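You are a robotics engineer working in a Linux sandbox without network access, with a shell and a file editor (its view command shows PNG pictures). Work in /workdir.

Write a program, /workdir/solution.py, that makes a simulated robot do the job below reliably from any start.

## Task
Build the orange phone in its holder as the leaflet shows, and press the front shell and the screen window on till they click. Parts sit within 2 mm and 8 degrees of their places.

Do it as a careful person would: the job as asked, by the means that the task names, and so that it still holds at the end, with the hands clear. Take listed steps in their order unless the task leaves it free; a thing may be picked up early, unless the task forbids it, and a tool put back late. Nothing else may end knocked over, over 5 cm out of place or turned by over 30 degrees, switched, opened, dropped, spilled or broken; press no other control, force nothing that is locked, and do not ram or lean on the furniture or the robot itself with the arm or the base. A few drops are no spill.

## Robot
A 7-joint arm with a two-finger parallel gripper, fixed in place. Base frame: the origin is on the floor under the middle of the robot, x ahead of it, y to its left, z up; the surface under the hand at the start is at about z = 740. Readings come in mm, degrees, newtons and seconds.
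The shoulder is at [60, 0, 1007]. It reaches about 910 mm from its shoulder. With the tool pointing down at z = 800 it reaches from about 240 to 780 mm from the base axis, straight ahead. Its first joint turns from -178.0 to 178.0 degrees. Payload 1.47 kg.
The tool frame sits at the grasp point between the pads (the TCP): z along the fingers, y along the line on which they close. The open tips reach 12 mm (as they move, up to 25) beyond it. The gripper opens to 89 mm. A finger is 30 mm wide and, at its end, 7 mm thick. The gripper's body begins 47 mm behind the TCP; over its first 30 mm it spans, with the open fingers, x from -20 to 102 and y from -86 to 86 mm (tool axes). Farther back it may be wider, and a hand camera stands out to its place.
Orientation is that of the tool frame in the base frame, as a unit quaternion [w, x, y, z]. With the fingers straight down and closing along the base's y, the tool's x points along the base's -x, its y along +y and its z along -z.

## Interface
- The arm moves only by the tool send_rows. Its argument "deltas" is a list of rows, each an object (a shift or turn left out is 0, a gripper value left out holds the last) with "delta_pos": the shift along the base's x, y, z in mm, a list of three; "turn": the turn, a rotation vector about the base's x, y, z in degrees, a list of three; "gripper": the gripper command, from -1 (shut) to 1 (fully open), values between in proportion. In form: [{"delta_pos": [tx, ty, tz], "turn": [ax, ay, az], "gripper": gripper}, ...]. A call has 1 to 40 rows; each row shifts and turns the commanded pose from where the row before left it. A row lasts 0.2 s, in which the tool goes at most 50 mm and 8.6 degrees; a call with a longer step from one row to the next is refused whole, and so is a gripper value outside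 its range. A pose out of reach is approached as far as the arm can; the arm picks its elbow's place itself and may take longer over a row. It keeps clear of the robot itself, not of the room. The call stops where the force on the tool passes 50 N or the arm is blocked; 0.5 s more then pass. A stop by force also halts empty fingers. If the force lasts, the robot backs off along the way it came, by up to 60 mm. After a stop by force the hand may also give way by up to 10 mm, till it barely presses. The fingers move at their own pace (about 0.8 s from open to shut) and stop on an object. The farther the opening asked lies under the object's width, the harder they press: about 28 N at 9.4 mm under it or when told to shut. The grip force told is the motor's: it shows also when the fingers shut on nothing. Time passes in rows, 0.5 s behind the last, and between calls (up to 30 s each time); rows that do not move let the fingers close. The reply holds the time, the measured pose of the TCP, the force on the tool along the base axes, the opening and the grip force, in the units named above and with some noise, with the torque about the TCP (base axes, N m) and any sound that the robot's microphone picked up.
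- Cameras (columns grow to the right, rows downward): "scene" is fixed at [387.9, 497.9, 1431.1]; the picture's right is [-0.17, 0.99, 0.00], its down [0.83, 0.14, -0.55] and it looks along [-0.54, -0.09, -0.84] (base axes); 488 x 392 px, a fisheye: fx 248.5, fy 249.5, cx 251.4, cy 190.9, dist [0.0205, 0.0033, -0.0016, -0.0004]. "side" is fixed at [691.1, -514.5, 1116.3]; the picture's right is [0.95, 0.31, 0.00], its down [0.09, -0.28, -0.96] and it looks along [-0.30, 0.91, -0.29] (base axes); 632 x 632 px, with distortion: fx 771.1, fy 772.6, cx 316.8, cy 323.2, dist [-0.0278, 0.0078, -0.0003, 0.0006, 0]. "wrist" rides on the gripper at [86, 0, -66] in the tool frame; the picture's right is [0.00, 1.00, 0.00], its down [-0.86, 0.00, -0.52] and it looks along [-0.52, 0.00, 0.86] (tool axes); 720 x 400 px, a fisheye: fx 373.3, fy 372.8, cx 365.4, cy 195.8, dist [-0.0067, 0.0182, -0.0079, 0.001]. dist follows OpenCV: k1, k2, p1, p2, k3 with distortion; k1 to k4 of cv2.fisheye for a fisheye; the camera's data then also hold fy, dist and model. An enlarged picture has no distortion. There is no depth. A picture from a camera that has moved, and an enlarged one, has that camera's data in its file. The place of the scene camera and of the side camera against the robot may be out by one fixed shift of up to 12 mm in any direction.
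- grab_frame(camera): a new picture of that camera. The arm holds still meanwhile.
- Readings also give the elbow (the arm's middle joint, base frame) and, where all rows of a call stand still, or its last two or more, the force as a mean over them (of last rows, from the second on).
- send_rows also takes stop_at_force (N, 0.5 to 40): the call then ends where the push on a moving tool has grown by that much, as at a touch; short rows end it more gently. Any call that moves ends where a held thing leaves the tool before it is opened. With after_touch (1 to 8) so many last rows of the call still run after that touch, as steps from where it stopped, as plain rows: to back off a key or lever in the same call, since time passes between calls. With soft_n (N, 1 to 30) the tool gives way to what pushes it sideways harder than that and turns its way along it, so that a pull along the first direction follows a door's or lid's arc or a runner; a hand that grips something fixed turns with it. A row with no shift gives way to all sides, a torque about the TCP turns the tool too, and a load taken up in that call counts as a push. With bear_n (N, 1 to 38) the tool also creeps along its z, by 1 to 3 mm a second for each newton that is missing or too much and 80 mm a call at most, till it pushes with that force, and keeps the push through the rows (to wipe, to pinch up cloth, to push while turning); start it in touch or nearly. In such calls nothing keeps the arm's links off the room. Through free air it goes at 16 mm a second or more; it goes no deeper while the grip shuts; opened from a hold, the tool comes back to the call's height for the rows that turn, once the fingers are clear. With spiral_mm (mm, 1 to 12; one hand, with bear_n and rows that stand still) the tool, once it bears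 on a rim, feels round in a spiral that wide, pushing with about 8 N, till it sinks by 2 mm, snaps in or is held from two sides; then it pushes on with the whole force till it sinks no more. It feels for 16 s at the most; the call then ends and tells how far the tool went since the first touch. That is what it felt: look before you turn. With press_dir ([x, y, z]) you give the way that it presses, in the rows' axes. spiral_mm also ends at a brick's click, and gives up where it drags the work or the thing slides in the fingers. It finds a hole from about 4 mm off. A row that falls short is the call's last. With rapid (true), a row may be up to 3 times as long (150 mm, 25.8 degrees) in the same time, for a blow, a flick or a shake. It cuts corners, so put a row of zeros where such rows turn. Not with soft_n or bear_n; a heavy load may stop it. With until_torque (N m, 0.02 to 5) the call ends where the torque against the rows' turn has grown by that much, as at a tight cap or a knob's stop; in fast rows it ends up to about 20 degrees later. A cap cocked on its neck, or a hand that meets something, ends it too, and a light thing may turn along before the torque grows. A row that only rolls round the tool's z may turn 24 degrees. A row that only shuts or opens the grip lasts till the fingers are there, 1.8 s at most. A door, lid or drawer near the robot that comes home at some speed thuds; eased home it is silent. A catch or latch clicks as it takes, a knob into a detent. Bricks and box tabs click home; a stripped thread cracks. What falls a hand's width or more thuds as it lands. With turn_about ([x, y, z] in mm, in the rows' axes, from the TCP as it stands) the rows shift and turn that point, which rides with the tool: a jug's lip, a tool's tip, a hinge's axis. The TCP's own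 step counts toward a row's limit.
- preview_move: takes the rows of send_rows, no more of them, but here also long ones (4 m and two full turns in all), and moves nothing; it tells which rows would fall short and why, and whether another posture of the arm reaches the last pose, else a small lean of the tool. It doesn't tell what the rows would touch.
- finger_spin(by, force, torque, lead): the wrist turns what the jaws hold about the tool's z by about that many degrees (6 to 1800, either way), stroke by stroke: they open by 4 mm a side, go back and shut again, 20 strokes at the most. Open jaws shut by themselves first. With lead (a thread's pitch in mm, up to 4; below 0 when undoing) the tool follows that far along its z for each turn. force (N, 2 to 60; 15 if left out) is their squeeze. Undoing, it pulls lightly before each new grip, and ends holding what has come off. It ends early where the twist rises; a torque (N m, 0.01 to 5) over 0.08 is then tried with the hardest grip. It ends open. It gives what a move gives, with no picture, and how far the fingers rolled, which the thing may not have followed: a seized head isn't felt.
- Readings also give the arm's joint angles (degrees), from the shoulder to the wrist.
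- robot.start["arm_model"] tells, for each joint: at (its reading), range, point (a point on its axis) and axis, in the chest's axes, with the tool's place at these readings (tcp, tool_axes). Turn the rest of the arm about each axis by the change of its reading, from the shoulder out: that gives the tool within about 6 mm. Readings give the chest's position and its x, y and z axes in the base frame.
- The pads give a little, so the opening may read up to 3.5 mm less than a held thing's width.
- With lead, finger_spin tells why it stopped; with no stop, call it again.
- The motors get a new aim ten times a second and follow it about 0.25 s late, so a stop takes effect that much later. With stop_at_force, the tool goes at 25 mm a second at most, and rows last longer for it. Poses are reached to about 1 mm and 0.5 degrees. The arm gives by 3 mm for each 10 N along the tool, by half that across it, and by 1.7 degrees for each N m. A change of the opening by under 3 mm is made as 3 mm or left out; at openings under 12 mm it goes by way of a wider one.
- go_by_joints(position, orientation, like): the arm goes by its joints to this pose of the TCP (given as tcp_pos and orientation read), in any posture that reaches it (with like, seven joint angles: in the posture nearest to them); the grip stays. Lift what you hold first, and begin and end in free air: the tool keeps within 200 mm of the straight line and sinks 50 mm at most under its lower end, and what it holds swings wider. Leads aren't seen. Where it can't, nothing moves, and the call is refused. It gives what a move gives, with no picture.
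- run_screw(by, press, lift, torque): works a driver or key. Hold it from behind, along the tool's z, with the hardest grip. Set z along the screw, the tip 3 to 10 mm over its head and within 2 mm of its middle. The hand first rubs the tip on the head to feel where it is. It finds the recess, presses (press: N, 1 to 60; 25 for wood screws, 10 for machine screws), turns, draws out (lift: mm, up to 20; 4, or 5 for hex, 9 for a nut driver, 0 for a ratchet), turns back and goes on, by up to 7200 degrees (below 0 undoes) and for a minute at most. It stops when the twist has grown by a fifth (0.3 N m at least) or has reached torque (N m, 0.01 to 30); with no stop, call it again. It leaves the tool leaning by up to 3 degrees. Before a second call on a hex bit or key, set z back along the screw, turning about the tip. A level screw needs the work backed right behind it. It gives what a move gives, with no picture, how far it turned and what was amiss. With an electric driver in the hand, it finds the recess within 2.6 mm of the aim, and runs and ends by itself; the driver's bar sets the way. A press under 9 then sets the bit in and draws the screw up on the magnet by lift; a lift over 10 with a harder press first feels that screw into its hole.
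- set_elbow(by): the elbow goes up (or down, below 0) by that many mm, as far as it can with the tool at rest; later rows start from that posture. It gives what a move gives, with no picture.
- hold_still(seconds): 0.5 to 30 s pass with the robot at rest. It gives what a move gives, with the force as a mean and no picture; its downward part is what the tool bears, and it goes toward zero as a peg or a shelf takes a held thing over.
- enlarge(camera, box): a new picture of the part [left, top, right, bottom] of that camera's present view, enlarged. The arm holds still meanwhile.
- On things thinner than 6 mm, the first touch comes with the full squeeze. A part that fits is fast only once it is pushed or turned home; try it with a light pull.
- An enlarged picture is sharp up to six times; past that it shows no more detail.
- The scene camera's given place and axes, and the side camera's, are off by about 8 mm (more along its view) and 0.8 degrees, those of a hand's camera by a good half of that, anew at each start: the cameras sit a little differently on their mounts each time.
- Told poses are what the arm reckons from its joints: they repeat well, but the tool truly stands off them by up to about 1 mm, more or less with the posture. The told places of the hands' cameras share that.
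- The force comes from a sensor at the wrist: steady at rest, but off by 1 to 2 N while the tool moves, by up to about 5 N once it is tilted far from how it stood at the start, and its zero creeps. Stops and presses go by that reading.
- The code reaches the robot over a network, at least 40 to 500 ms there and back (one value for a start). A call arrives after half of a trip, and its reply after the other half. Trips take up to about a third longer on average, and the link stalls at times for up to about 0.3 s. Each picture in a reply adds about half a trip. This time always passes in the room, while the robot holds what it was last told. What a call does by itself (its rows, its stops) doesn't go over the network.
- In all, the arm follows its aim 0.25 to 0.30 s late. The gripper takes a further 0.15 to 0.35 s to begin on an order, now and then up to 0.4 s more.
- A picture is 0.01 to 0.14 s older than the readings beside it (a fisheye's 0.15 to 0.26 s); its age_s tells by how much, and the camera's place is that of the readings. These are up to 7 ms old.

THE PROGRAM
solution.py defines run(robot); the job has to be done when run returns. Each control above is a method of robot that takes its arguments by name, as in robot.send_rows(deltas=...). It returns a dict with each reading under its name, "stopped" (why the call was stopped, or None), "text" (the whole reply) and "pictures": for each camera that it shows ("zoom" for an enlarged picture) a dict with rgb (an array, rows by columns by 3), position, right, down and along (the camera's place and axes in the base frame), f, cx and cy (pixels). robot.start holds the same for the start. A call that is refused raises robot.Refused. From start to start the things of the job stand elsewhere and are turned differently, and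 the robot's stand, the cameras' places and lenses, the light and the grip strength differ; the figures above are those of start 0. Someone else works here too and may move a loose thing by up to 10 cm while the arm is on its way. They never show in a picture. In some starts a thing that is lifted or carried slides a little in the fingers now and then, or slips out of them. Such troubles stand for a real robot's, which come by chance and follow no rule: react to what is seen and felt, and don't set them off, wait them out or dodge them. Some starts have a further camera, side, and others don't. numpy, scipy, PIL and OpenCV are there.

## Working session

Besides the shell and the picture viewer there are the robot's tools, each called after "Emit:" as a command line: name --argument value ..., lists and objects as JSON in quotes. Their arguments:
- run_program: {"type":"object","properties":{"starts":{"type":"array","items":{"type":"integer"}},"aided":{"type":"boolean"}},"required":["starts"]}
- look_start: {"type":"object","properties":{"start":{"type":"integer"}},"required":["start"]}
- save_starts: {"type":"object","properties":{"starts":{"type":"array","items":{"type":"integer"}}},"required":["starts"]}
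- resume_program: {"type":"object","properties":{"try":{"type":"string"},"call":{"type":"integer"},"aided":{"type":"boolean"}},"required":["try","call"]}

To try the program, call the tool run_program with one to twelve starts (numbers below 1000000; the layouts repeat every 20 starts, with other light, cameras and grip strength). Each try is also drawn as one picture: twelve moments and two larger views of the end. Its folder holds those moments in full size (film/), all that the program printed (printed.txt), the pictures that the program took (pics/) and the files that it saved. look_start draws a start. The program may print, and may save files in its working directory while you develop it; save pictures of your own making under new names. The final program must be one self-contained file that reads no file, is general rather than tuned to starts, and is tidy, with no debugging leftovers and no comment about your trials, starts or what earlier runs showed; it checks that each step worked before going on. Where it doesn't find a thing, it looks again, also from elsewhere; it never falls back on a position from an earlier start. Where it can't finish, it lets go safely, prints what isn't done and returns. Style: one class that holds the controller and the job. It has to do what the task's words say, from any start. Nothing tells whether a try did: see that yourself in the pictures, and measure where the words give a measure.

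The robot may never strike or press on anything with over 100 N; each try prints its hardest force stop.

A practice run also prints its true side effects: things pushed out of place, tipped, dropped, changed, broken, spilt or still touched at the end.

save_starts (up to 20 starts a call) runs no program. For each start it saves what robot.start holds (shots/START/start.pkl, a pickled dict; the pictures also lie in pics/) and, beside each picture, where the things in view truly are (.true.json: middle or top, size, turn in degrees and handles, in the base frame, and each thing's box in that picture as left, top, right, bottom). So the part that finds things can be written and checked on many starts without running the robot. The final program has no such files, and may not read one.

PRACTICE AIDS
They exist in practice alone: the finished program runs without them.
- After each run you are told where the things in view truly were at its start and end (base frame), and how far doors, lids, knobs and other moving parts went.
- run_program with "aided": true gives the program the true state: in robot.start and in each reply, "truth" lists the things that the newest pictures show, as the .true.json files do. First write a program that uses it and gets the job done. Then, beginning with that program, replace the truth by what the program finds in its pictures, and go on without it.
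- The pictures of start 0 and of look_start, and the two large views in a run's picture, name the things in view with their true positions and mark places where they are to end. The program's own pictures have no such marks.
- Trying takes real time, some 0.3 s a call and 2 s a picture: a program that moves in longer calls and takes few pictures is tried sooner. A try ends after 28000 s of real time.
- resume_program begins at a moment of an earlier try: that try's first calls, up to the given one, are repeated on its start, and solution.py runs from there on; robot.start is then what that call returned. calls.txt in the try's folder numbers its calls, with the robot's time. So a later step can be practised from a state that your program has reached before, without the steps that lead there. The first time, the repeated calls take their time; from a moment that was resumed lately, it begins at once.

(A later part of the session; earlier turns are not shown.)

```bash
cd /workdir; cat src/b_core.py
```

```text
class PhoneBuilder:
    """Finds the holder and the parts with the wrist camera, and fits the parts by sight and by feel."""

    def __init__(self, robot):
        self.robot = robot
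        self.reply = robot.start
        self.aim = self.tool()
        self.lens = robot.start['pictures']['wrist']
        self.mount = inverse(self.aim) @ self.told_camera(self.lens)
        self.hand_eye = self.mount
        self.balance = np.ones(3, np.float32)
        self.opening = self.reply['opening']
        self.elbow_side = 1
        self.clicked = False
        self.felt_bias = 0
        self.holder = None
        self.fitted = {}
        self.homes = {}
        self.loose = {}
        self.overviews = []
        self.before = []
        self.held = None
        self.width = 0

    # Moving

    def tool(self):
        w, x, y, z = self.reply['orientation']
        return pose(self.reply['tcp_pos'], Rotation.from_quat([x, y, z, w]).as_rotvec(degrees=True))

    def force(self):
        return np.array(self.reply['contact_force'], float)

    def rows(self, start, goal, step):
        shift, turn = goal[:3, 3] - start[:3, 3], turn_of(goal @ inverse(start))
        count = int(max(1, np.ceil(np.linalg.norm(shift) / step), np.ceil(np.linalg.norm(turn) / 8)))
        return [{'delta_pos': (shift / count).tolist(), 'turn': (turn / count).tolist()}] * count

    def move(self, *legs, opening=None, settle=0, **options):
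        """Goes through legs of (pose, mm a row). Returns whether it got to the end unstopped."""
        rows, goal = [], self.aim
        for target, step in legs:
            rows, goal = rows + self.rows(goal, target, step), target
        rows += [{}] * settle
        if opening is not None:
            self.opening = opening
            rows = [{**row, 'gripper': float(np.clip(opening / 44.5 - 1, -1, 1))} for row in rows or [{}]]
        for first in range(0, len(rows), 40):
            self.reply = self.robot.send_rows(deltas=rows[first:first + 40], **options)
            for sound in re.findall('snap|click|pop', self.reply.get('heard', '')):
                self.clicked = sound != 'pop'
            if self.reply['stopped']:
                self.aim = self.tool()
                return False
        # The arm lands off its aim, partly by chance and partly for good; the aim takes over the lasting part.
        miss, load = inverse(goal) @ self.tool(), np.linalg.norm(self.force())
        astray = np.linalg.norm(miss[:3, 3]) > 4 + load
        share = 1 if astray else .4 if legs and load < 2.5 else 0
        self.aim = goal @ pose(share * miss[:3, 3], share * turn_of(miss))
        return not astray

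    def kinematics(self, joints):
        """The tool's pose at these joint angles, the joints' axes and places, and the Jacobian."""
        model, chest = self.robot.start['arm_model'], self.robot.start['chest position']
        link, axes, points = pose(chest), [], []
        for axis, point, turn in zip(np.array(model['axis']), np.array(model['point']), joints - model['at']):
            axes.append(link[:3, :3] @ axis)
            points.append(apply(link, point))
            link = link @ pose(point, axis * turn)
            link[:3, 3] -= link[:3, :3] @ point
        tool = link @ np.r_[np.c_[np.transpose(model['tool_axes']), model['tcp']], [[0, 0, 0, 1]]]
        return tool, np.array(axes), points, np.r_[np.cross(axes, tool[:3, 3] - points).T / 300, np.transpose(axes)]

    def posture(self, goal, swivel=40):
        """Joint angles for a pose, or None. The elbow is swung to one side, away from the arm's singular postures."""
        swivel, bearing = swivel * self.elbow_side, bearing_of(goal)
        joints = (np.array([bearing, 45, 0, 120, 0, 40, bearing - yaw_of(goal)])
                  + np.sign(swivel) * np.array([55, 0, -60, 0, 70, 0, -55]))
        limits = np.array(self.robot.start['arm_model']['range'])
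        for _ in range(40):
            tool, axes, points, jacobian = self.kinematics(joints)
            miss = np.r_[(goal[:3, 3] - tool[:3, 3]) / 300, np.radians(turn_of(goal @ inverse(tool))),
                         -.3 * (np.sin(np.radians(swivel)) + axes[3, 2])]
            if np.linalg.norm(miss) < 2e-3:
                joints[6] = (joints[6] + 180) % 360 - 180
                free = (joints > limits[:, 0] + JOINT_MARGINS).all() and (joints < limits[:, 1] - JOINT_MARGINS).all()
                at_mast = points[2][0] < -50 and points[2][1] > 0
                return joints if free and not at_mast and np.linalg.svd(jacobian, compute_uv=False)[-1] > .12 else None
            slope = np.r_[jacobian, [np.r_[.3 * np.cross(axes[:3], axes[3])[:, 2], np.zeros(4)]]]
            step = np.degrees(np.linalg.solve(slope.T @ slope + 1e-3 * np.eye(7), slope.T @ miss))
            joints = joints + step / max(1, abs(step).max() / 15)
        return None

    def swing(self, goal):
        """Goes to a pose in free air by the joints, into the planned posture."""
        x, y, z, w = Rotation.from_matrix(goal[:3, :3]).as_quat()
        for swivel in (40, 25, 10, -25):
            joints = self.posture(goal, swivel)
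            if joints is None:
                continue
            try:
                self.reply = self.robot.go_by_joints(position=goal[:3, 3].tolist(), orientation=[w, x, y, z],
                                                     like=joints.tolist())
            except self.robot.Refused:
                continue
            self.aim = self.tool() if self.reply['stopped'] else goal
            return not self.reply['stopped']
        return False

    def route(self, start, goal, step):
        """Legs from one pose to another, with the hand turning the way that its last joint allows."""
        ends = [self.posture(start), self.posture(goal)]
        roll = 0 if any(joints is None for joints in ends) else ends[0][6] - ends[1][6]
        if abs(roll) < 140:
            return [(start, step), (goal, step)]
        halfway = pose((start[:3, 3] + goal[:3, 3]) / 2, (0, 0, roll / 2)) @ shifted(start, -start[:3, 3])
        return [(start, step), (halfway, step), (goal, step)]

    def travel(self, goal, opening=None):
        """Takes the empty hand over the work to a pose, and sets the elbow right if it has wandered."""
        def raised(tool, height):
            return shifted(tool, (0, 0, max(0, height - tool[2, 3])))

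        def go():
            return self.move(*self.route(raised(self.aim, TABLE + 62), raised(goal, TABLE + 62), 40), (goal, 12),
                             opening=opening, settle=7)

        if self.aim[2, 3] < TABLE + 55:
            self.move((raised(self.aim, TABLE + 62), 12))
        planned = self.posture(self.aim)
        wandered = 0 if planned is None else abs(planned - self.reply['joint angles']).max()
        if wandered > 22:
            self.move((raised(self.aim, TABLE + 90 + wandered), 35))
            self.swing(self.aim)
        if go():
            return True
        self.move((raised(self.aim, TABLE + 200), 25))
        return self.swing(raised(goal, TABLE + 200)) and go()

    def land(self, goal):
        """Comes down slowly to a pose, again while the arm lands off it."""
        for attempt in range(7):
            if not self.move((shifted(goal, (0, 0, 2)), 3), (goal, .5), settle=1):
                return False
            miss = self.tool()[:3, 3] - goal[:3, 3]
            if max(abs(miss[2]), np.linalg.norm(miss[:2]) / 3) < .22 + .04 * attempt:
                break
        return True

    def touch(self, depth, fast=0):
        """Feels straight down by up to `depth`, the first `fast` mm quickly. Returns whether it met something."""
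        start = self.aim
        if self.move((shifted(start, (0, 0, -fast)), 1.2), (shifted(start, (0, 0, -depth)), .5), stop_at_force=3):
            return False
        self.aim = shifted(start, (0, 0, self.tool()[2, 3] - start[2, 3]))
        return True

    def fingertip_height(self):
        reach = finger_reach(self.reply['opening'] if self.reply['opening'] > 1 else -2)
        return apply(self.tool(), [(x, 0, reach) for x in (-15, 15)])[:, 2].min()

    # Seeing

    @staticmethod
    def told_camera(picture):
        axes = Rotation.from_matrix(np.c_[picture['right'], picture['down'], picture['along']])
        return pose(picture['position'], axes.as_rotvec(degrees=True))

    def view_of(self, picture, field=200):
        tool = self.told_camera(picture) @ inverse(self.mount)
        return dict(image=picture['rgb'].astype(np.float32), tool=tool, camera=tool @ self.hand_eye,
                    centre=np.array([picture['cx'], picture['cy']]), field=field, balance=self.balance,
                    fingers=[(tool, finger_blocks(self.reply['opening']))],
                    focal=np.array([picture['f'], picture.get('fy', picture['f'])]),
                    fisheye=picture['dist'] if picture.get('model') == 'fisheye' else None)

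    def photo(self, points, margin=10):
        """An enlarged picture from the wrist that holds these points with a margin in mm."""
        lens = {**self.view_of(self.lens), 'camera': self.tool() @ self.hand_eye}
        limit = np.array(lens['image'].shape[1::-1])
        pixels = project(lens, points).reshape(-1, 2).clip(0, limit)
        pad = margin * lens['focal'][0] / np.linalg.norm(np.mean(points, 0) - lens['camera'][:3, 3])
        half = np.clip(np.ptp(pixels, axis=0).max() / 2 + pad, 62, limit.min() / 2)
        middle = np.clip((pixels.min(0) + pixels.max(0)) / 2, half, limit - half)
        reply = self.robot.enlarge(camera='wrist', box=np.r_[middle - half, middle + half].tolist())
        return self.view_of(reply['pictures']['zoom'])

    def corners(self, name, where):
        width, length, height = SIZES[name]
        return apply(where, [(x * width / 2, y * length / 2, z) for x in (-1, 1) for y in (-1, 1) for z in (0, height)])

    def viewpoint(self, point, yaw, lean, away):
        """The tool pose at which the camera looks straight at a point."""
        tool = attitude(yaw, lean)
        camera = tool @ self.hand_eye
        return shifted(tool, np.asarray(point) - camera[:3, 2] * away - camera[:3, 3])

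    def find_holder(self):
        """Looks from the start pose, then from lookouts round the robot, until it sees the holder."""
        view = self.view_of(self.lens, 450)
        start = bearing_of(self.aim)
        self.move((shifted(self.aim, (0, 0, max(0, 1100 - self.aim[2, 3]))), 40), opening=89)
        for bearing in sorted((-45, -15, 15, 45, 75), key=lambda b: abs(b - start)) + [None]:
            likeness, guess = spot(view, 'holder', range(-180, 0, 5), HOLDER_TOP)[0]
            where, found = fit(view, 'holder', guess, (10, 10, 1, .3, .3, 5), span=4, yaws=(-2, 0, 2))
            if likeness > .7 and found > .6:
                # The keypad end faces the robot.
                backward = where[:2, 1] @ where[:2, 3] < 0
                self.holder = pose((*where[:2, 3], HOLDER_TOP), (0, 0, yaw_of(where) + 180 * backward))
                return True
            if bearing is not None:
                self.swing(lookout(bearing))
                self.move(settle=5)
                view = self.view_of(self.robot.grab_frame(camera='wrist')['pictures']['wrist'], 450)
        return False

    def calibrate(self):
        """Measures how the camera sits on the hand, from views of the holder and two touches on it."""
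        # The elbow swings toward the robot's front, which keeps it off the mast behind.
        self.elbow_side = -1 if bearing_of(self.holder) > 0 else 1
        self.move((shifted(self.aim, (0, 0, max(0, 1100 - self.aim[2, 3]))), 40))
        self.swing(lookout(bearing_of(self.holder)))
        sights, touches = [], []

        def sight(span):
            view = self.photo(self.corners('holder', self.holder), 5)
            where, found = fit(view, 'holder', self.holder, (10, 10, 10, 2, 2, 2), view['fingers'], span, (-1, 0, 1))
            if found > .6:
                sights.append((view['tool'], inverse(view['camera']) @ where))
                self.solve_hand_eye(sights, touches)
            return found > .6

        for yaw, lean in ((0, 25), (60, 25), (0, 45), (-60, 20), (0, 5)):
            holder = self.holder
            tool = self.viewpoint(holder[:3, 3], yaw_of(holder) + yaw, lean, 190)
            if self.posture(tool) is not None and self.travel(tool):
                sight(9 if sights else 16)
        for lean in (0, 25):
            tool = self.holder @ tip_at((0, -30, 0), 0, lean, -2)
            self.travel(shifted(tool, (0, 0, 4)), opening=0)
            if self.touch(9) and sight(3):
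                touches.append(sights[-1][1])
                self.solve_hand_eye(sights, touches)
        return len(sights) >= 5 and len(touches) == 2

    def solve_hand_eye(self, sights, touches):
        marks = self.corners('holder', np.eye(4))[::2]
        tips = [(x, 0, finger_reach(-2)) for x in (-15, 15)]

        def poses(x):
            return self.mount @ pose(x[:3], x[3:6]), self.holder @ pose(x[6:9], (0, 0, x[9]))

        def misses(x):
            hand_eye, holder = poses(x)
            return np.concatenate(
                [(apply(tool @ hand_eye @ seen, marks) - apply(holder, marks)).ravel() for tool, seen in sights]
                + [[20 * apply(inverse(hand_eye @ seen), tips)[:, 2].min() for seen in touches], x[:3] / 20, x[3:6] / 4])

        self.hand_eye, self.holder = poses(least_squares(misses, np.zeros(10)).x)

    def look_down(self, point, away):
        """Takes the camera above a point, or as nearly above it as the arm can. Returns whether it got there."""
        tools = (self.viewpoint(point, yaw_of(self.holder) + yaw, lean, away) for yaw, lean in (
            (0, 31), (0, 22), (0, 12), (180, 31), (-90, 31), (90, 31), (0, 0), (180, 15), (-90, 15), (90, 15)))
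        return any(self.travel(tool, opening=89) for tool in tools if self.reaches(tool))

    def wide_photo(self):
        camera = self.tool() @ self.hand_eye
        view = self.photo(apply(camera, [(0, 0, 100)]), 100)
        return {**view, 'image': view['image'].astype(np.uint8), 'fitted': set(self.fitted)}

    def survey(self, places):
        """Takes overview pictures above these places in the holder's frame."""
        views = [self.wide_photo() for x, y in places if self.look_down(apply(self.holder, (x, y, 0)), 290)]
        for view in views:
            colours = view['image'][::4, ::4].reshape(-1, 3)
            mat = colours[is_mat(colours)]
            if len(mat) > 1000:
                view['balance'] = self.balance = (MAT / np.median(mat, axis=0)).astype(np.float32)
        return views
```

```bash
cd /workdir; sed -n 1,290p src/c_job.py
```

```text
    def candidates(self, name, views, turns):
        """Poses at which these overview pictures seem to show the part top up, as (score, pose), best first."""
        yaw, height = yaw_of(self.holder), MAT_TOP if name in UNPROPPED else POST_TOP
        spots = [(likeness - abs((yaw_of(guess) - yaw + 180) % 360 - 180) / 2000, guess, view)
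                 for view in views for likeness, guess in spot(view, name, yaw + np.array(turns), height)
                 if self.may_be(name, guess)]
        scored = []
        for likeness, guess, view in sorted(spots, key=lambda item: -item[0])[:24]:
            where, found = fit(view, name, guess, freedom(name, 3, 0, 4), span=1.5, yaws=(-3, 0, 3))
            scored.append((likeness + found / 2, where))
        scored.sort(key=lambda item: -item[0])
        return [(score, where) for i, (score, where) in enumerate(scored)
                if all(distance(where, better) > 8 for _, better in scored[:i])]

    def may_be(self, name, where):
        """Whether the part can lie here: in front of the leaflet, and not where its twin is."""
        twins = [self.place(other) if other in self.fitted else self.loose.get(other)
                 for other in STEPS if other != name and FACES[other] is FACES[name]]
        return ((inverse(self.holder) @ where)[1, 3] < LEAFLET_FOOT + 20
                and all(twin is None or distance(where, twin) > 5 for twin in twins))

    def take_stock(self):
        """Finds the parts on the mats, with a second round of pictures if need be. Returns whether the work can begin."""
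        for places in (LOOKOUTS, SPARE_LOOKOUTS):
            self.overviews += self.survey(places)
            for name in [name for name in STEPS if name not in self.homes]:
                turns = (-5, 0, 5) if places is LOOKOUTS and name not in UNPROPPED else any_turn(name)
                for score, where in self.candidates(name, self.overviews, [0] if is_round(name) else turns)[:1]:
                    if score > .8:
                        self.homes[name] = self.loose[name] = where
            if len(self.homes) == len(STEPS):
                break
        return 'housing' in self.homes

    def inspect(self, name):
        """Measures a part from two places, if it lies as expected. Returns its pose and the last picture, or None."""
        if name not in self.loose:
            return None
        where, eyes, points, top = self.loose[name], [], [], (0, 0, FACES[name][0]['height'])
        aside = -50 * self.holder[:3, 0] * np.sign(apply(inverse(self.holder), where[:3, 3])[0] or 1)
        for shift, span in ((aside, 8), ((0, 0, 0), 4)):
            where = self.presented(name, where)
            grip = self.grip(name, where)
            tools = [] if grip is None else [shifted(where @ grip, np.add(shift, (0, 0, lift))) for lift in (20, 35, 50)]
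            if not any(self.travel(tool, opening=89) for tool in tools if self.reaches(tool)):
                return None
            view = self.photo(self.corners(name, where), 14)
            if is_small(name):
                where, found = fit(view, name, where, freedom(name, 5, 0, 5), view['fingers'], span, (-8, -4, 0, 4, 8))
            else:
                where, found = fit_loosely(view, name, where, view['fingers'], span, (-8, -4, 0, 4, 8))
            if found < .5:
                return None
            eyes.append(view['camera'][:3, 3])
            points.append(apply(where, top))
        where = shifted(where, crossing(eyes, points) - points[-1])
        return (where, view) if abs(where[2, 3] - self.loose[name][2, 3]) < 2.5 else None

    def place(self, name):
        """Where the holder or a fitted part is."""
        return self.holder if name == 'holder' else self.seat(name) @ self.fitted[name]

    def seat(self, name):
        base, place, _ = STEPS[name]
        return self.place(base) @ pose(place)

    def built(self, without):
        """The holder and what is in it, as solids."""
        return [(self.place(name), blocks_of(name)) for name in ['holder', *self.fitted] if name != without]

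    def solids(self, view, without):
        """What may hide a thing in the holder from the camera."""
        return view['fingers'] + self.built(without)

    def see_base(self, name, where):
        """Measures the holder and what the part goes on, with the part at `where`. Returns the picture, or None."""
        view = self.photo(self.corners(name, self.seat(name)), 70)
        base, part = STEPS[name][0], [(where, blocks_of(name))]
        holder, found = fit(view, 'holder', self.holder, freedom('holder', 2, 1, 1), self.solids(view, 'holder') + part, 2.5)
        if found < .5:
            return None
        self.holder = holder
        if name not in PLAY:
            seen, found = fit(view, MARKS.get(base, base), self.place(base), freedom(base, 1, 0, .5),
                              self.solids(view, base) + part, 1)
            if found > (.7 if base in MARKS else .5):
                self.note(base, seen)
        return view

    def note(self, name, where):
        """Records where a fitted part sits, within the play that it has."""
        offset, (shift, turn) = inverse(self.seat(name)) @ where, PLAY.get(name, (2, 8))
        self.fitted[name] = pose((*offset[:2, 3].clip(-shift, shift), 0), (0, 0, yaw_of(offset).clip(-turn, turn)))
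        self.loose.pop(name, None)

    def see_held(self, name):
        """Measures how the part sits in the fingers."""
        view = self.photo(self.corners(name, self.tool() @ self.held))
        where, found = fit(view, name, view['tool'] @ self.held, freedom(name, 3, 0, 3 * (not is_small(name))), view['fingers'], 4)
        if not is_small(name):
            slid, found_slid = fit(view, name, where, freedom(name, 5, 5, 5, 8), view['fingers'], 2)
            change = inverse(where) @ slid
            if found_slid > found + .12 and (abs(change[2, 3]) > 2.5 or abs(turn_of(change)).max() > 3):
                where, found = slid, found_slid
        held = inverse(view['tool']) @ where
        if found > .3 and abs(held[1, 3]) < 1.5:
            self.held = held

    # Fitting a part

    def reaches(self, tool, opening=89):
        tips = [(15, side * (opening / 2 + 7), finger_reach(opening)) for side in (-1, 1)]
        _, y, z = apply(inverse(self.holder) @ tool, HAND + tips).T
        return (y < LEAFLET_FOOT + LEAFLET_SLOPE * (z + HOLDER_TOP - TABLE)).all() and self.posture(tool) is not None

    def grip(self, name, where):
        """The tool's pose against the part, such that the arm reaches both the part and its seat."""
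        yaws, leans, low, top, width = GRIPS[name]
        for yaw in yaws:
            for lean in leans:
                # The middle of the patch that the pads press on should lie at the middle of the part.
                slope = np.tan(np.radians(lean))
                back = 1 if is_round(name) else (top - low) * (1 / slope - slope) / 3 if lean else 0
                grip = tip_at(apply(pose(turn=(0, 0, yaw)), (0, -back, low)), yaw, lean, width)
                if all(self.reaches(place @ grip, width + 10) for place in (where, shifted(where, (0, 0, 20)), self.seat(name))):
                    return grip
        return None

    def presented(self, name, where):
        """A round part can be taken from any side; this turns its pose till the arm reaches it."""
        poses = (where @ pose(turn=(0, 0, turn)) for turn in TURNS if is_round(name))
        return next((turned for turned in poses if self.grip(name, turned) is not None), where)

    def holds(self):
        return self.held is not None and -2.5 < self.reply['opening'] - self.width < 1.5

    def clear_height(self):
        """A height at which a part passes over everything on the mats and in the holder."""
        tops = [self.place(name)[2, 3] + max(block[5] for block in blocks_of(name)) for name in self.fitted]
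        return max([POST_TOP + 9, *tops]) + 5

    def lift(self, height):
        self.move((shifted(self.aim, (0, 0, 3)), 1.5), (shifted(self.aim, (0, 0, max(5, height))), 6), settle=4)

    def pick(self, name, where, view):
        """Feels for the ground beside the part, which tells its height, then takes it. Returns whether it holds it."""
        grip, (_, _, low, _, width) = self.grip(name, where), GRIPS[name]
        if grip is None:
            return False
        self.move((shifted(where @ grip, (0, 0, 16)), 8), opening=max(width + 10, 18), settle=3)
        self.move((shifted(where @ grip, (0, 0, 9)), 4))
        touched, ground = self.touch(low + 22, fast=8), self.fingertip_height()
        gap = where[2, 3] - ground
        if touched and where[2, 2] > .999 and -2.5 < gap < 10:
            lower = gap - (POST_TOP - MAT_TOP) * (gap > 3.5)
            where, _ = fit(view, name, shifted(where, (0, 0, -lower)), freedom(name, 3, 0, 3), view['fingers'], 2)
        goal = where @ grip
        blocked = ground + .3 - where[2, 3] - low
        if touched and blocked > 1.5 + 2 * (low < 0):
            return False
        self.land(shifted(goal, (0, 0, max(0, blocked) * touched)))
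        self.move(opening=max(0, width - 10))
        # The closing fingers centre the part and square it up.
        off = inverse(self.tool()) @ goal
        self.held, self.width = pose(off[:3, 3] * (1, 0, 1), turn_of(off) * (0, 1, 0)) @ inverse(grip), width
        if self.holds():
            self.lift(self.clear_height() - where[2, 3])
        return self.holds()

    def insert(self, name):
        """Carries the part to its seat and sets it down till it goes in. Returns whether it got there."""
        _, place, entry = STEPS[name]
        depth, tip = entry - place[2], TIPPED.get(name, 0)
        dip = SIZES[name][1] / 2 * np.sin(np.radians(abs(tip)))
        down = depth - .8 if depth < 3.2 else 2.5 if name in CLICKING else 1.2

        def above(height, offset=(0, 0)):
            return self.seat(name) @ pose((*offset, height + dip), (tip, 0, 0)) @ inverse(self.held)

        def miss():
            return (inverse(self.seat(name)) @ self.tool() @ self.held)[:3, 3] - (0, 0, dip)

        del self.loose[name]
        self.see_held(name)
        over = above(self.clear_height() - self.seat(name)[2, 3])
        if not self.holds() or not self.move(*self.route(self.aim, over, 12), settle=5) or not self.holds():
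            return False
        self.see_held(name)
        self.see_base(name, self.tool() @ self.held)
        self.move((above(depth + 4), 4), settle=1)
        levels = []
        for attempt in range(12):
            offset = .12 * max(0, attempt - 2) ** .8 * np.array([np.cos(2.4 * attempt), np.sin(2.4 * attempt)])
            for again in range(5):
                self.move((above(depth + 3, offset), 3), (above(depth + 1.5, offset), .5), settle=1)
                if not self.holds():
                    return False
                if abs(miss()[:2] - offset).max() < .3 + .05 * again:
                    break
            self.touch(1.5 + (1.5 if is_small(name) or name == 'cell' else depth + 1.5))
            if (not is_small(name) or name == 'call keys') and name != 'window' and miss()[2] > down - .5:
                self.rub(np.zeros(3), 1.8)
            levels.append(miss()[2])
            sunk, aside = depth - levels[-1], abs(miss()[:2]).max()
            if name == 'window':
                done = aside < .25 + .02 * attempt
            elif name in PLAY:
                done = levels[-1] < down and aside < .55 + .1 * attempt or attempt > 2 and aside < .3
            else:
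                done = (sunk > .8 or sunk > .25 and aside < .45 or max(levels) - levels[-1] > 1.2 and aside < .6
                        or attempt > (4 if is_small(name) else 1) and aside < .25)
            if done or attempt == 11:
                break
            self.move((shifted(self.aim, (0, 0, max(3, sunk + 2))), 1.5), settle=3)
            if not self.holds():
                break
            self.see_held(name)
            self.see_base(name, self.tool() @ self.held)
        for _ in range(4 * (name in WIDE)):
            sunk = self.place('housing')[2, 3] + 6.3 - self.fingertip_height()
            if sunk < 0:
                break
            self.move((shifted(self.aim, (0, 0, self.tool()[2, 3] - self.aim[2, 3] + sunk + .3)), .7), settle=2)
        return True

    def set_down(self):
        """Lowers what the hand holds till it rests on something."""
        height = self.fingertip_height() - TABLE
        return self.touch(height + 6, fast=max(0, height - 22))

    def release(self, room=4):
        """Opens the fingers a little if they hold something, and rises."""
        if self.holds():
            sprung = self.tool()[2, 3] - self.aim[2, 3]
            if sprung > .8:
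                self.move((shifted(self.aim, (0, 0, sprung - .4)), 1))
        if self.held is not None and self.reply['opening'] > 1:
            self.move(opening=max(self.reply['opening'] + 1.5 + room, 13))
        self.held = None
        self.move((shifted(self.aim, (0, 0, 4)), 2), (shifted(self.aim, (0, 0, 18)), 7))

    def press(self):
        """Pushes down harder and harder, giving way sideways, till just past the click or to a limit of force."""
        zero = self.force() * (1, 1, 0)
        for _ in range(18):
            push, last = self.force() - zero, self.clicked
            spare = (30 if last else 42) - np.linalg.norm(self.force())
            step = (*np.clip(.3 * push[:2], -1.5, 1.5), -min(2.5, spare / 4))
            if spare < 2 or not self.move((shifted(self.aim, step), .6)) or last:
                break

    def feel(self, tip, point):
        """Comes down on a point from just above it. Returns how far above it the fingertips met something."""
        self.move((tip, 3), settle=1)
        return self.fingertip_height() - point[2] if self.touch(self.fingertip_height() - point[2] + 4) else -np.inf

    def rub(self, toward, push=1.):
        """With a fingertip on a part, drags it by a shift and then round in a small circle, so that it drops in."""
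        start = shifted(self.aim, (0, 0, -push))
        angles = np.linspace(0, 3 * np.pi, 13)
        ring = [toward + .8 * np.array([np.cos(angle), np.sin(angle), 0]) for angle in angles]
        self.move(*[(shifted(start, shift), .7) for shift in (0 * toward, toward, *ring, toward)])

    def see_seated(self, view, name):
        """Fits a part at its seat. Returns its pose and the share of its outline that was found."""
        return fit(view, MARKS.get(name, name), self.seat(name), freedom(name, 3, 0, 5), self.solids(view, name), 3, (-4, 0, 4))

    def check(self, name):
        """Looks at the part in its seat and feels whether it is down; rubs it in or presses it home as needed."""
        point, flat = FEEL_AT.get(name, (0, 0, SIZES[name][2])), name in FELT_FLAT
        looks = [tip_at(point, 0, lean, -2) for lean in (30, 25, 20, 10, 0)]
        look = next((tip for tip in looks if self.reaches(self.seat(name) @ tip)), looks[-1])
        tip = looks[-1] if flat else look
        for attempt in range(6 if name in CLICKING else 4):
            self.travel(shifted(self.seat(name) @ look, (0, 0, 14)), opening=89)
            view = self.see_base(name, self.seat(name))
            if view is None:
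                return False
            if is_small(name):
                view = self.photo(self.corners(name, self.seat(name)), 14)
            where, found = self.see_seated(view, name)
            if found < .4:
                if name not in CLICKING:
                    return False
                where = self.seat(name)
            self.loose[name], aside = where, abs(inverse(self.seat(name)) @ where)[:2, 3].max()
            self.move((shifted(self.seat(name) @ tip, (0, 0, 12)), 4), opening=0, settle=5)
            over = shifted(self.seat(name) @ tip, (0, 0, 7 if name in ('board', 'shell') else 4))
            top = apply(self.seat(name), point) + (0, 0, self.felt_bias * flat)
```

```bash
cd /workdir; sed -n 290,530p src/c_job.py; cat src/z_dev.py
```

```text
            top = apply(self.seat(name), point) + (0, 0, self.felt_bias * flat)
            proud = self.feel(over, top)
            there = proud > -1.6
            if name in CLICKING and there and proud < 2.4 and not self.clicked:
                self.press()
                proud = self.feel(over, top)
            if name in CLICKING:
                sits = there and (self.clicked and proud < 1.8 or attempt > 2 and proud < .5)
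            else:
                sits = there and proud < (.85 if flat else .75) and aside < 1.3
            if sits:
                self.note(name, where)
                # The parts that are felt with the fingers upright serve as each other's gauge.
                self.felt_bias += proud * (flat and name not in CLICKING)
            elif there:
                self.rub(self.seat(name)[:3, 3] - where[:3, 3])
            self.move((shifted(self.tool(), (0, 0, 16)), 4))
            if sits or not there:
                return sits
        return False

    # Getting a stray part back

    def note_way(self, start, end):
        """Takes a picture of the stretch that a part is about to be carried over, to find it by if it falls."""
        self.before = self.survey([apply(inverse(self.holder), (start[:3, 3] + end[:3, 3]) / 2)[:2]])

    def relief(self, name, points):
        """The height of whatever, apart from the part itself, stands under these points."""
        heights, on_mat = np.full(len(points), TABLE), np.c_[points[:, :2], np.full(len(points), MAT_TOP)]
        for view in self.overviews + self.before:
            pixels = project(view, on_mat)
            heights[in_picture(view, pixels, 0) & is_mat(sample(view['image'], pixels[None])[0])] = MAT_TOP
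        solids = self.built(name) + [(where, blocks_of(other)) for other, where in self.loose.items() if other != name]
        for other, home in self.homes.items():
            width, length, _ = SIZES[other]
            solids.append((home, [(0, 0, width + 8, length + 8, 0, MAT_TOP - home[2, 3]), (0, 0, .8 * width, .8 * length, 0, 0)]))
        for where, blocks in solids:
            local = apply(inverse(where), points)[:, :2]
            for x, y, width, length, _, top in blocks:
                under = (abs(local - (x, y)) < (width / 2 + .3, length / 2 + .3)).all(1)
                heights[under] = np.maximum(heights[under], where[2, 3] + top)
        return heights

    def resting(self, name, where, eye):
        """Slides a pose along the line of sight from an eye to where the part would rest on what is there."""
        top = apply(where, (0, 0, SIZES[name][2]))
        for height in np.arange(HOLDER_TOP + 22, TABLE - 1, -1):
            point = ground_point(eye, top - eye, height + SIZES[name][2])
            if height <= self.relief(name, point[None])[0]:
                break
        return shifted(where, point - top)

    def examine(self, name, guess, span):
        """Looks at a stray part from above and from beside that. Returns its look and its pose, or None."""
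        if not self.may_be(name, guess) or not self.look_down(guess[:3, 3], 170 if is_small(name) else 200):
            return None
        view = self.photo(self.corners(name, guess), 45 if is_small(name) else 25)
        score, look, where = recognise(view, name, guess, view['fingers'], span)
        if score < .5 or not self.may_be(name, where):
            return None
        top = (0, 0, FACES[look][0]['height'])
        eyes, points = [view['camera'][:3, 3]], [apply(where, top)]
        tools = [shifted(self.aim, side * self.aim[:3, 1]) for side in (45, -45)]
        if any(self.travel(tool) for tool in tools if self.reaches(tool)):
            view = self.photo(self.corners(name, where), 45 if is_small(name) else 25)
            other, found = fit(view, look, where, freedom(look, 5, 0, 2), view['fingers'], 3)
            if found > .5:
                where = shifted(where, crossing([*eyes, view['camera'][:3, 3]], [*points, apply(other, top)]) - points[0])
        on_post = any(distance(where, home) < 4 for home in self.homes.values())
        bare_post = on_post and look[1] != 'top' and apply(where, top)[2] < POST_TOP + 1.5
        return None if bare_post else (look, where)

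    def leads(self, name):
        """Guesses at where a stray part is, each with its uncertainty: from its last place, then from new pictures."""
        if name in self.loose:
            yield self.loose[name], 8
        home = self.homes.get(name, self.holder)
        for before in self.before + sorted(self.overviews, key=lambda view: distance(view['camera'], home)):
            if not self.travel(before['tool'], opening=89):
                continue
            view = self.wide_photo()
            eye, height = view['camera'][:3, 3], SIZES[name][2]
            if is_small(name):
                points = [point for point in arrivals(before, view, name) if before['fitted'] == view['fitted']
                          or (abs(apply(inverse(self.holder), point)[:2]) > (32, 71)).any()]
                for point in points[:4]:
                    yield self.resting(name, pose(point - (0, 0, height), (0, 0, yaw_of(self.holder))), eye), 3.5
            for score, where in self.candidates(name, [view], any_turn(name))[:2]:
                if score > (.8 if is_small(name) else .55):
                    yield self.resting(name, where, eye), 3.5

    def bench(self, name):
        """Where a stray part is laid down: a large one where it lay at first, a small one where the housing lay."""
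        if is_small(name):
            return self.homes['housing'] @ pose((0, -35, 0))
        return self.homes.get(name, self.homes['housing'])

    def free_grips(self, look, where, rolls):
        """Ways to take a stray part past what stands round it, as (tool pose against it, width, roll), best first."""
        across, along, top = SIZES[look]
        options = []
        for yaw, lean in [(0, ROLL[0])] * rolls + [(yaw, lean) for lean in (20, 32, 45, 10) for yaw in range(0, 360, 15)]:
            sine, cosine = abs(np.sin(np.radians(yaw))), abs(np.cos(np.radians(yaw)))
            width = across if is_round(look) else across * cosine + along * sine
            askew = width - (across if is_round(look) or cosine > sine else along)
            if width < 70 and askew < 8:
                tool = where @ tip_at((0, 0, min(1, top - 3.5)), yaw, lean, width)
                fingers = apply(tool, np.r_[finger_points(width + 2), finger_points(width + 8)])
                rise = max(0, (self.relief(look[0], fingers) + .3 - fingers[:, 2]).max())
                options.append((max(1.5, rise) + min(abs(askew), 2), shifted(tool, (0, 0, rise)), width, lean))
        for _, tool, width, lean in sorted(options, key=lambda option: round(option[0], 1)):
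            if self.reaches(tool, width + 8) and self.reaches(shifted(tool, (0, 0, 30)), width + 8):
                yield inverse(where) @ tool, width, (ROLL[0] - ROLL[1]) * (lean == ROLL[0])

    def laying(self, look, grip, roll):
        """The tool's pose for laying a stray part on the bench, turned so that it can be taken again, or None."""
        name, tools = look[0], []
        for turn in TURNS:
            where = self.bench(name) @ pose(turn=(0, 0, turn))
            tool = where @ pose((0, 0, 3), (-roll, 0, 0)) @ grip
            if self.reaches(tool) and self.reaches(shifted(tool, (0, 0, 30))):
                if look[1] == 'top' and self.grip(name, where) is not None:
                    return tool
                if look[1] != 'top' and all(self.reaches(where @ tip_at((0, 0, 15), yaw, ROLL[0], 10)) for yaw in (-12, 12)):
                    return tool
                tools.append(tool)
        return tools[0] if tools else None

    def rescue(self, look, where, skip):
        """Takes a stray part to the bench, or rolls it over if it lies there already but not top up."""
        name, top = look[0], SIZES[look][2]
        rolls = look[1] != 'top' and distance(where, self.bench(name)) < 25
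        options = [(grip, width, goal) for grip, width, roll in islice(self.free_grips(look, where, rolls), 5)
                   for goal in [self.laying(look, grip, roll)] if goal is not None]
        self.loose[name] = where
        self.note_way(where, self.bench(name))
        for grip, width, goal in (options[skip:] + options[:skip])[:3]:
            if not self.travel(shifted(where @ grip, (0, 0, top + 8)), opening=max(width + 7, 14)):
                continue
            self.touch(top + 9.5, fast=5)
            if self.fingertip_height() > where[2, 3] + top - .5:
                continue
            # The fingers grow a little longer as they close.
            lowest = self.tool()[2, 3] + .3 + max(0, finger_reach(width) - finger_reach(width + 7))
            self.land(shifted(where @ grip, (0, 0, max(0, lowest - (where @ grip)[2, 3]))))
            self.move(opening=max(0, width - 14))
            self.held, self.width = inverse(self.tool()) @ where, self.reply['opening'] + 1
            if max(1.5, width - 7) < self.reply['opening'] < width + 4:
                self.lift(self.clear_height() + 8 - where[2, 3])
                self.move(*self.route(self.aim, shifted(goal, (0, 0, self.clear_height() + 5 - self.bench(name)[2, 3])), 12))
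                del self.loose[name]
                if self.holds():
                    self.set_down()
                    laid = self.tool() @ self.held
                    self.loose[name] = pose((*laid[:2, 3], self.bench(name)[2, 3]), (0, 0, yaw_of(laid)))
            self.release()
            return

    def recover(self, name):
        """Finds a part that isn't where it should be, and seats it or lays it out afresh. Returns whether it did."""
        checked, moves, stuck, last = False, 0, 0, None
        for _ in range(10):
            sight = next(filter(None, (self.examine(name, guess, span) for guess, span in self.leads(name))), None)
            if sight is None:
                return False
            look, where = sight
            if look[1] == 'top':
                offset = inverse(self.seat(name)) @ where
                if not checked and abs(offset[:3, 3]).max() < 3.5 and abs(yaw_of(offset)) < 12:
                    checked = True
                    if self.check(name):
                        return True
                    continue
                where = self.presented(name, where)
                if moves and distance(where, self.bench(name)) < 25 and self.grip(name, where) is not None:
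                    self.loose[name] = pose((*where[:2, 3], self.bench(name)[2, 3]), (0, 0, yaw_of(where)))
                    return True
            stuck = stuck + 1 if last is not None and last[0] == look and distance(where, last[1]) < 2 else 0
            self.rescue(look, where, stuck)
            moves, last = moves + 1, sight
        return False

    # The job

    def review(self, cover):
        """Looks over the parts that are about to be covered. Returns whether all still sit."""
        if cover not in COVERED or not self.look_down(self.holder[:3, 3], 200):
            return True
        view = self.photo(self.corners('housing', self.place('housing')))
        for name in [name for name in self.fitted if STEPS[name][0] == COVERED[cover] and name not in PLAY]:
            where, found = self.see_seated(view, name)
            if (found < .4 or distance(where, self.seat(name)) > 1.6) and not self.check(name):
                del self.fitted[name]
                self.recover(name)
                return False
        return True

    def assemble(self, name):
        """One try at bringing a part to its seat. Returns whether the part is seated or at hand for another try."""
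        self.clicked = False
        self.note_way(self.loose.get(name, self.holder), self.seat(name))
        sight = self.inspect(name)
        if sight is not None:
            arrived = self.pick(name, *sight) and self.insert(name)
            if self.holds() and not arrived:
                self.set_down()
            self.release(2 if name in WIDE else 4)
            if arrived and self.check(name):
                return True
        return self.recover(name) or self.recover(name)

    def build(self):
        """Does the job and says what is left undone."""
        try:
            if self.find_holder() and (self.calibrate() or self.calibrate()) and self.take_stock():
                self.finish()
        except self.robot.Refused as refusal:
            print('The robot refused a call:', refusal)
        if self.holds():
            self.set_down()
            self.release()
        self.move((shifted(self.aim, (0, 0, 90)), 15), settle=3)
        if len(self.fitted) < len(STEPS):
            print('Not fitted:', ', '.join(name for name in STEPS if name not in self.fitted))

    def finish(self):
        tries = dict.fromkeys(STEPS, 0)
        while len(self.fitted) < len(STEPS):
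            name = next(name for name in STEPS if name not in self.fitted)
            tries[name] += 1
            if tries[name] > ATTEMPTS or self.review(name) and not self.assemble(name):
                break


import pickle,os,sys,time,re
np.set_printoptions(precision=2,suppress=True,linewidth=200)
_fit=fit; _n=[0]; _B=[None]; _Q=[0]
def V(a): return '['+' '.join('%.2f'%x for x in a)+']'
def HP(M): R=inverse(_B[0].holder)@M; return V(R[:3,3])+V(turn_of(R))
def fit(view,name,guess,slack,solids=(),span=0.,yaws=(0,)):
    M,f=_fit(view,name,guess,slack,solids,span,yaws)
    if _Q[0]: return M,f
    _n[0]+=1; D=inverse(guess)@M; H=_B[0].holder; R=M if H is None else inverse(H)@M
    print('   fit#%d %s f=%.2f d=%s %s at %s %s'%(_n[0],name if isinstance(name,str) else '/'.join(name),f,V(D[:3,3]),V(turn_of(D)),V(R[:3,3]),V(turn_of(R))))
    if 'id' not in view:
        view['id']=_n[0]; cv2.imwrite('img%04d.jpg'%_n[0],view['image'].astype(np.uint8)[:,:,::-1],[1,97])
    pickle.dump(dict(view={k:v for k,v in view.items() if k!='image'},name=name,guess=guess,slack=slack,solids=solids,span=span,yaws=yaws,M=M,f=f),open('fit%04d.pkl'%_n[0],'wb'))
    return M,f
_arr=arrivals
def arrivals(before,after,name):
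    r=_arr(before,after,name); b=_B[0]; print('   arrivals#%d'%b.robot.n,[V(apply(inverse(b.holder),p)[:2]) for p in r[:5]])
    pickle.dump([before,after],open('survey_%d.pkl'%b.robot.n,'wb')); return r
_rec=recognise
def recognise(*a):
    r=_rec(*a); print('   recognise %.2f %s %s'%(r[0],r[1][1],HP(r[2]))); return r
NM={'phone cell':'cell','vibrator motor':'motor','rear camera':'camera','torch diode':'left diode','aerial strip':'aerial','mouthpiece capsule':'mouthpiece','main board':'board','phone screen':'screen','call key strip':'call keys','rear housing':'housing'}
class Spy:
    def __init__(s,r): s.r=r; s.Refused=r.Refused; s.start=r.start; s.n=0
    def __getattr__(s,k):
        def f(**kw):
            try: r=getattr(s.r,k)(**kw)
            except s.r.Refused as e: print('   REFUSED',k,e); raise
            s.n+=1
            if r.get('truth') is not None and _B[0].cur:
                b=_B[0]; T=r['truth']; T=T['things'] if isinstance(T,dict) else T
                for t in T:
                    if NM.get(t['name'],t['name'])==b.cur.replace('right diode','left diode') and k=='enlarge':
                        print('   TRUE',V(apply(inverse(b.holder),t['centre'])),'yaw %.0f'%((t['yaw']-yaw_of(b.holder)+180)%360-180),'tilt',t.get('tilt'),t['foot_top_z'])
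            if 'tcp_pos' in r and k!='enlarge':
                known={'stopped','text','clock','tcp_pos','orientation','contact_force','torque','opening','grip_force','joint angles','elbow','pictures','chest position','chest axes','truth','stops so far'}
                ex={a:str(b)[:90] for a,b in r.items() if a not in known and not a.startswith(('mean','joints allow','stopped in row'))}
                st=re.sub(r'stopped in row (\d+): the force on the tool changed by as much.*',r'T\1',r['stopped'] or '')[:330]
                print('      %d %s t=%.1f p=%s F=%s o=%s %s %s %s'%(s.n,k[:4],r['clock'],r['tcp_pos'],r['contact_force'],r['opening'],np.round(r['joint angles']).astype(int).tolist() if k!='send_rows' or len(kw['deltas'])>9 and 'stop_at_force' not in kw else '',st,ex or ''))
            return r
        return f
def toss(b,name):
    g=b.rng; a=apply(inverse(b.holder),(b.tool()@b.held)[:3,3]); t=g.uniform(0,1); t=1 if g.uniform()<.3 else t
    p=a*(1-t)+apply(inverse(b.holder),b.seat(name)[:3,3])*t+(*g.uniform(-1,1,2)*(25 if is_small(name) else 12),0); p[1]=np.clip(p[1],-140,85 if is_small(name) else 45); p[2]=0
    for i in range(30):
        lean=g.choice([-30,-20,0,25,55]) if is_small(name) else np.degrees(np.arcsin(abs(b.held[0,2])))+g.uniform(-8,8)
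        T=attitude(yaw_of(b.aim)-90+g.uniform(-1,1)*(50 if is_small(name) else 20),lean); T=shifted(T,apply(b.holder,p)-(T@b.held)[:3,3]); T[2,3]+=b.clear_height()-750+max(4,30*np.sin(np.radians(-lean)))
        if b.reaches(T): break
    print('TOSS',name,V(p),lean); del b.loose[name]
    b.move((shifted(b.aim,(0,0,15)),8),*b.route(shifted(b.aim,(0,0,15)),T,12),settle=2); b.move(opening=b.width+8); b.summary.append('toss'); return False
def wrap(b,k):
    o=getattr(b,k)
    def f(*a,**kw):
        if k=='rub' and b.held is None: print('   RUB',V(a[0]))
        if k in('assemble','pick','inspect','insert','check','recover'): print('%s %s'%(k.upper(),a[0]))
        if k=='release': print('RELEASE',b.cur)
        if k=='rescue': print('RESCUE',a[0],HP(a[1]),a[2]); b.n_res+=1
        if k=='examine': print('EXAMINE',HP(a[1]),a[2])
        if k=='review' and a[0] in COVERED: print('REVIEW')
        if k=='assemble':
            if b.cur!=a[0]: b.n_ins=b.n_pick=b.n_res=0; b.t0=time.time()
            b.cur=a[0]
        if k in('assemble','check','recover'): save(b)
        if k=='candidates': _Q[0]=1
        if k=='pick': b.n_pick+=1
        if k=='insert' and a[0] in b.tosses: b.tosses.remove(a[0]); return toss(b,a[0])
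        r=o(*a,**kw)
        if k=='free_grips': r=list(islice(r,5))
        _Q[0]=0
        if k=='rub' and b.held is not None: D=inverse(b.seat(b.cur))@b.tool()@b.held; print('   touch Wiggle part-seat %s %s'%(V(D[:3,3]),V(turn_of(D))))
        if k=='touch':
            extra='tip %.2f'%(b.fingertip_height()-b.holder[2,3])
            if b.held is not None:
                D=inverse(b.seat(b.cur))@b.tool()@b.held; extra='part-seat %s %s'%(V(D[:3,3]),V(turn_of(D))); b.n_ins+=1
            elif b.cur: extra+=' proud %.2f'%(b.fingertip_height()-apply(b.seat(b.cur),FEEL_AT.get(b.cur,(0,0,SIZES[b.cur][2])))[2]-b.felt_bias*(b.cur in FELT_FLAT))
            print('   touch',r,extra)
        elif k=='candidates': print('   cand',a[0],[('%.2f'%s,V((inverse(b.holder)@w)[:2,3]),round(yaw_of(inverse(b.holder)@w))) for s,w in r[:3]])
        elif k=='inspect': print('   inspect',None if r is None else HP(r[0]))
        elif k=='examine': print('   examine',None if r is None else (r[0][1],HP(r[1])))
        elif k=='free_grips': print('   grips',[(round(yaw_of(g)-90),round(np.degrees(np.arccos(-g[2,2]))),'%.1f'%apply(g,(-15,0,finger_reach(w)))[2]) for g,w,_ in r[:6]])
        elif k=='pick':
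            x=''
            if b.held is not None: x='low %.2f lean %.0f dz 0'%(apply(inverse(b.held),[(x,0,finger_reach(b.reply['opening'])) for x in(-15,15)])[:,2].min(),np.degrees(np.arcsin(b.held[0,2]))*1)
            print('   pick',r,x)
        elif k=='assemble':
            ok=a[0] in b.fitted
            print('=> %s %s off %s picks %d touches %d t=%.0f real %.0f'%(a[0],ok,V(b.fitted[a[0]][:2,3]) if ok else '',b.n_pick,b.n_ins,b.reply['clock'],time.time()-b.t0))
            if ok or not r: b.summary.append('%s%s:%d/%d%s'%('' if r else 'FAIL ',a[0][:7],b.n_pick,b.n_ins,'R%d'%b.n_res if b.n_res else ''))
        elif k=='calibrate': X=inverse(b.mount)@b.hand_eye; print('CAL',r,X[:3,3],turn_of(X),b.holder[:3,3])
        elif k=='take_stock': pickle.dump(b.overviews,open('survey_0.pkl','wb')); print('STOCK',len(b.homes),len(b.overviews))
        elif k in('insert','find_holder','check','press','recover'): print('  ',k,r)
        if k=='insert' and not r: b.summary.append('LOST')
        if k=='assemble' and not r and GOON and a[0] not in('housing','board','shell'): b.fitted[a[0]]=np.eye(4); return True
        return r
    setattr(b,k,f)
GOON=True; TOSS=None
def save(b):
    d={k:v for k,v in b.__dict__.items() if k!='robot' and not callable(v) and k not in('overviews','reply','lens','before')}
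    d['reply']={k:v for k,v in b.reply.items() if k!='pictures'}
    pickle.dump(d,open('state_%d.pkl'%b.robot.n,'wb')); print('   state',b.robot.n)
def run(robot):
    spy=Spy(robot)
    b=_B[0]=PhoneBuilder(spy); b.cur=None; b.summary=[]; b.rng=np.random.default_rng(int(robot.start['pictures']['wrist']['rgb'].sum()))
    b.tosses=list(TOSS(b.rng)) if TOSS else []
    for k in('assemble','pick','inspect','press','insert','release','check','touch','calibrate','find_holder','candidates','rub','recover','examine','rescue','review','free_grips','take_stock'): wrap(b,k)
    so=sys.stdout; sys.stdout=open('log.txt','w',buffering=1)
    try: b.build()
    except Exception:
        import traceback; traceback.print_exc(file=sys.stdout); b.summary.append('CRASH '+traceback.format_exc()[-300:])
    finally:
        sys.stdout=so; print(' '.join(s for s in b.summary if not s.endswith((':1/1',':1/2'))),'| fitted',len(b.fitted))
def only(b):
    need=set(b.tosses)|{'housing'}|set(EXTRA)
    if need&{'earpiece','screen','number pad','call keys','shell','window'}: need.add('board')
    if 'window' in need: need.add('shell')
    for name in STEPS:
        for i in range(3):
            if name in need and name not in b.fitted and not b.assemble(name): return
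EXTRA=[]
def short(): PhoneBuilder.finish=only
SMALL=[n for n in HOUSING_POCKETS if n!='cell']
```

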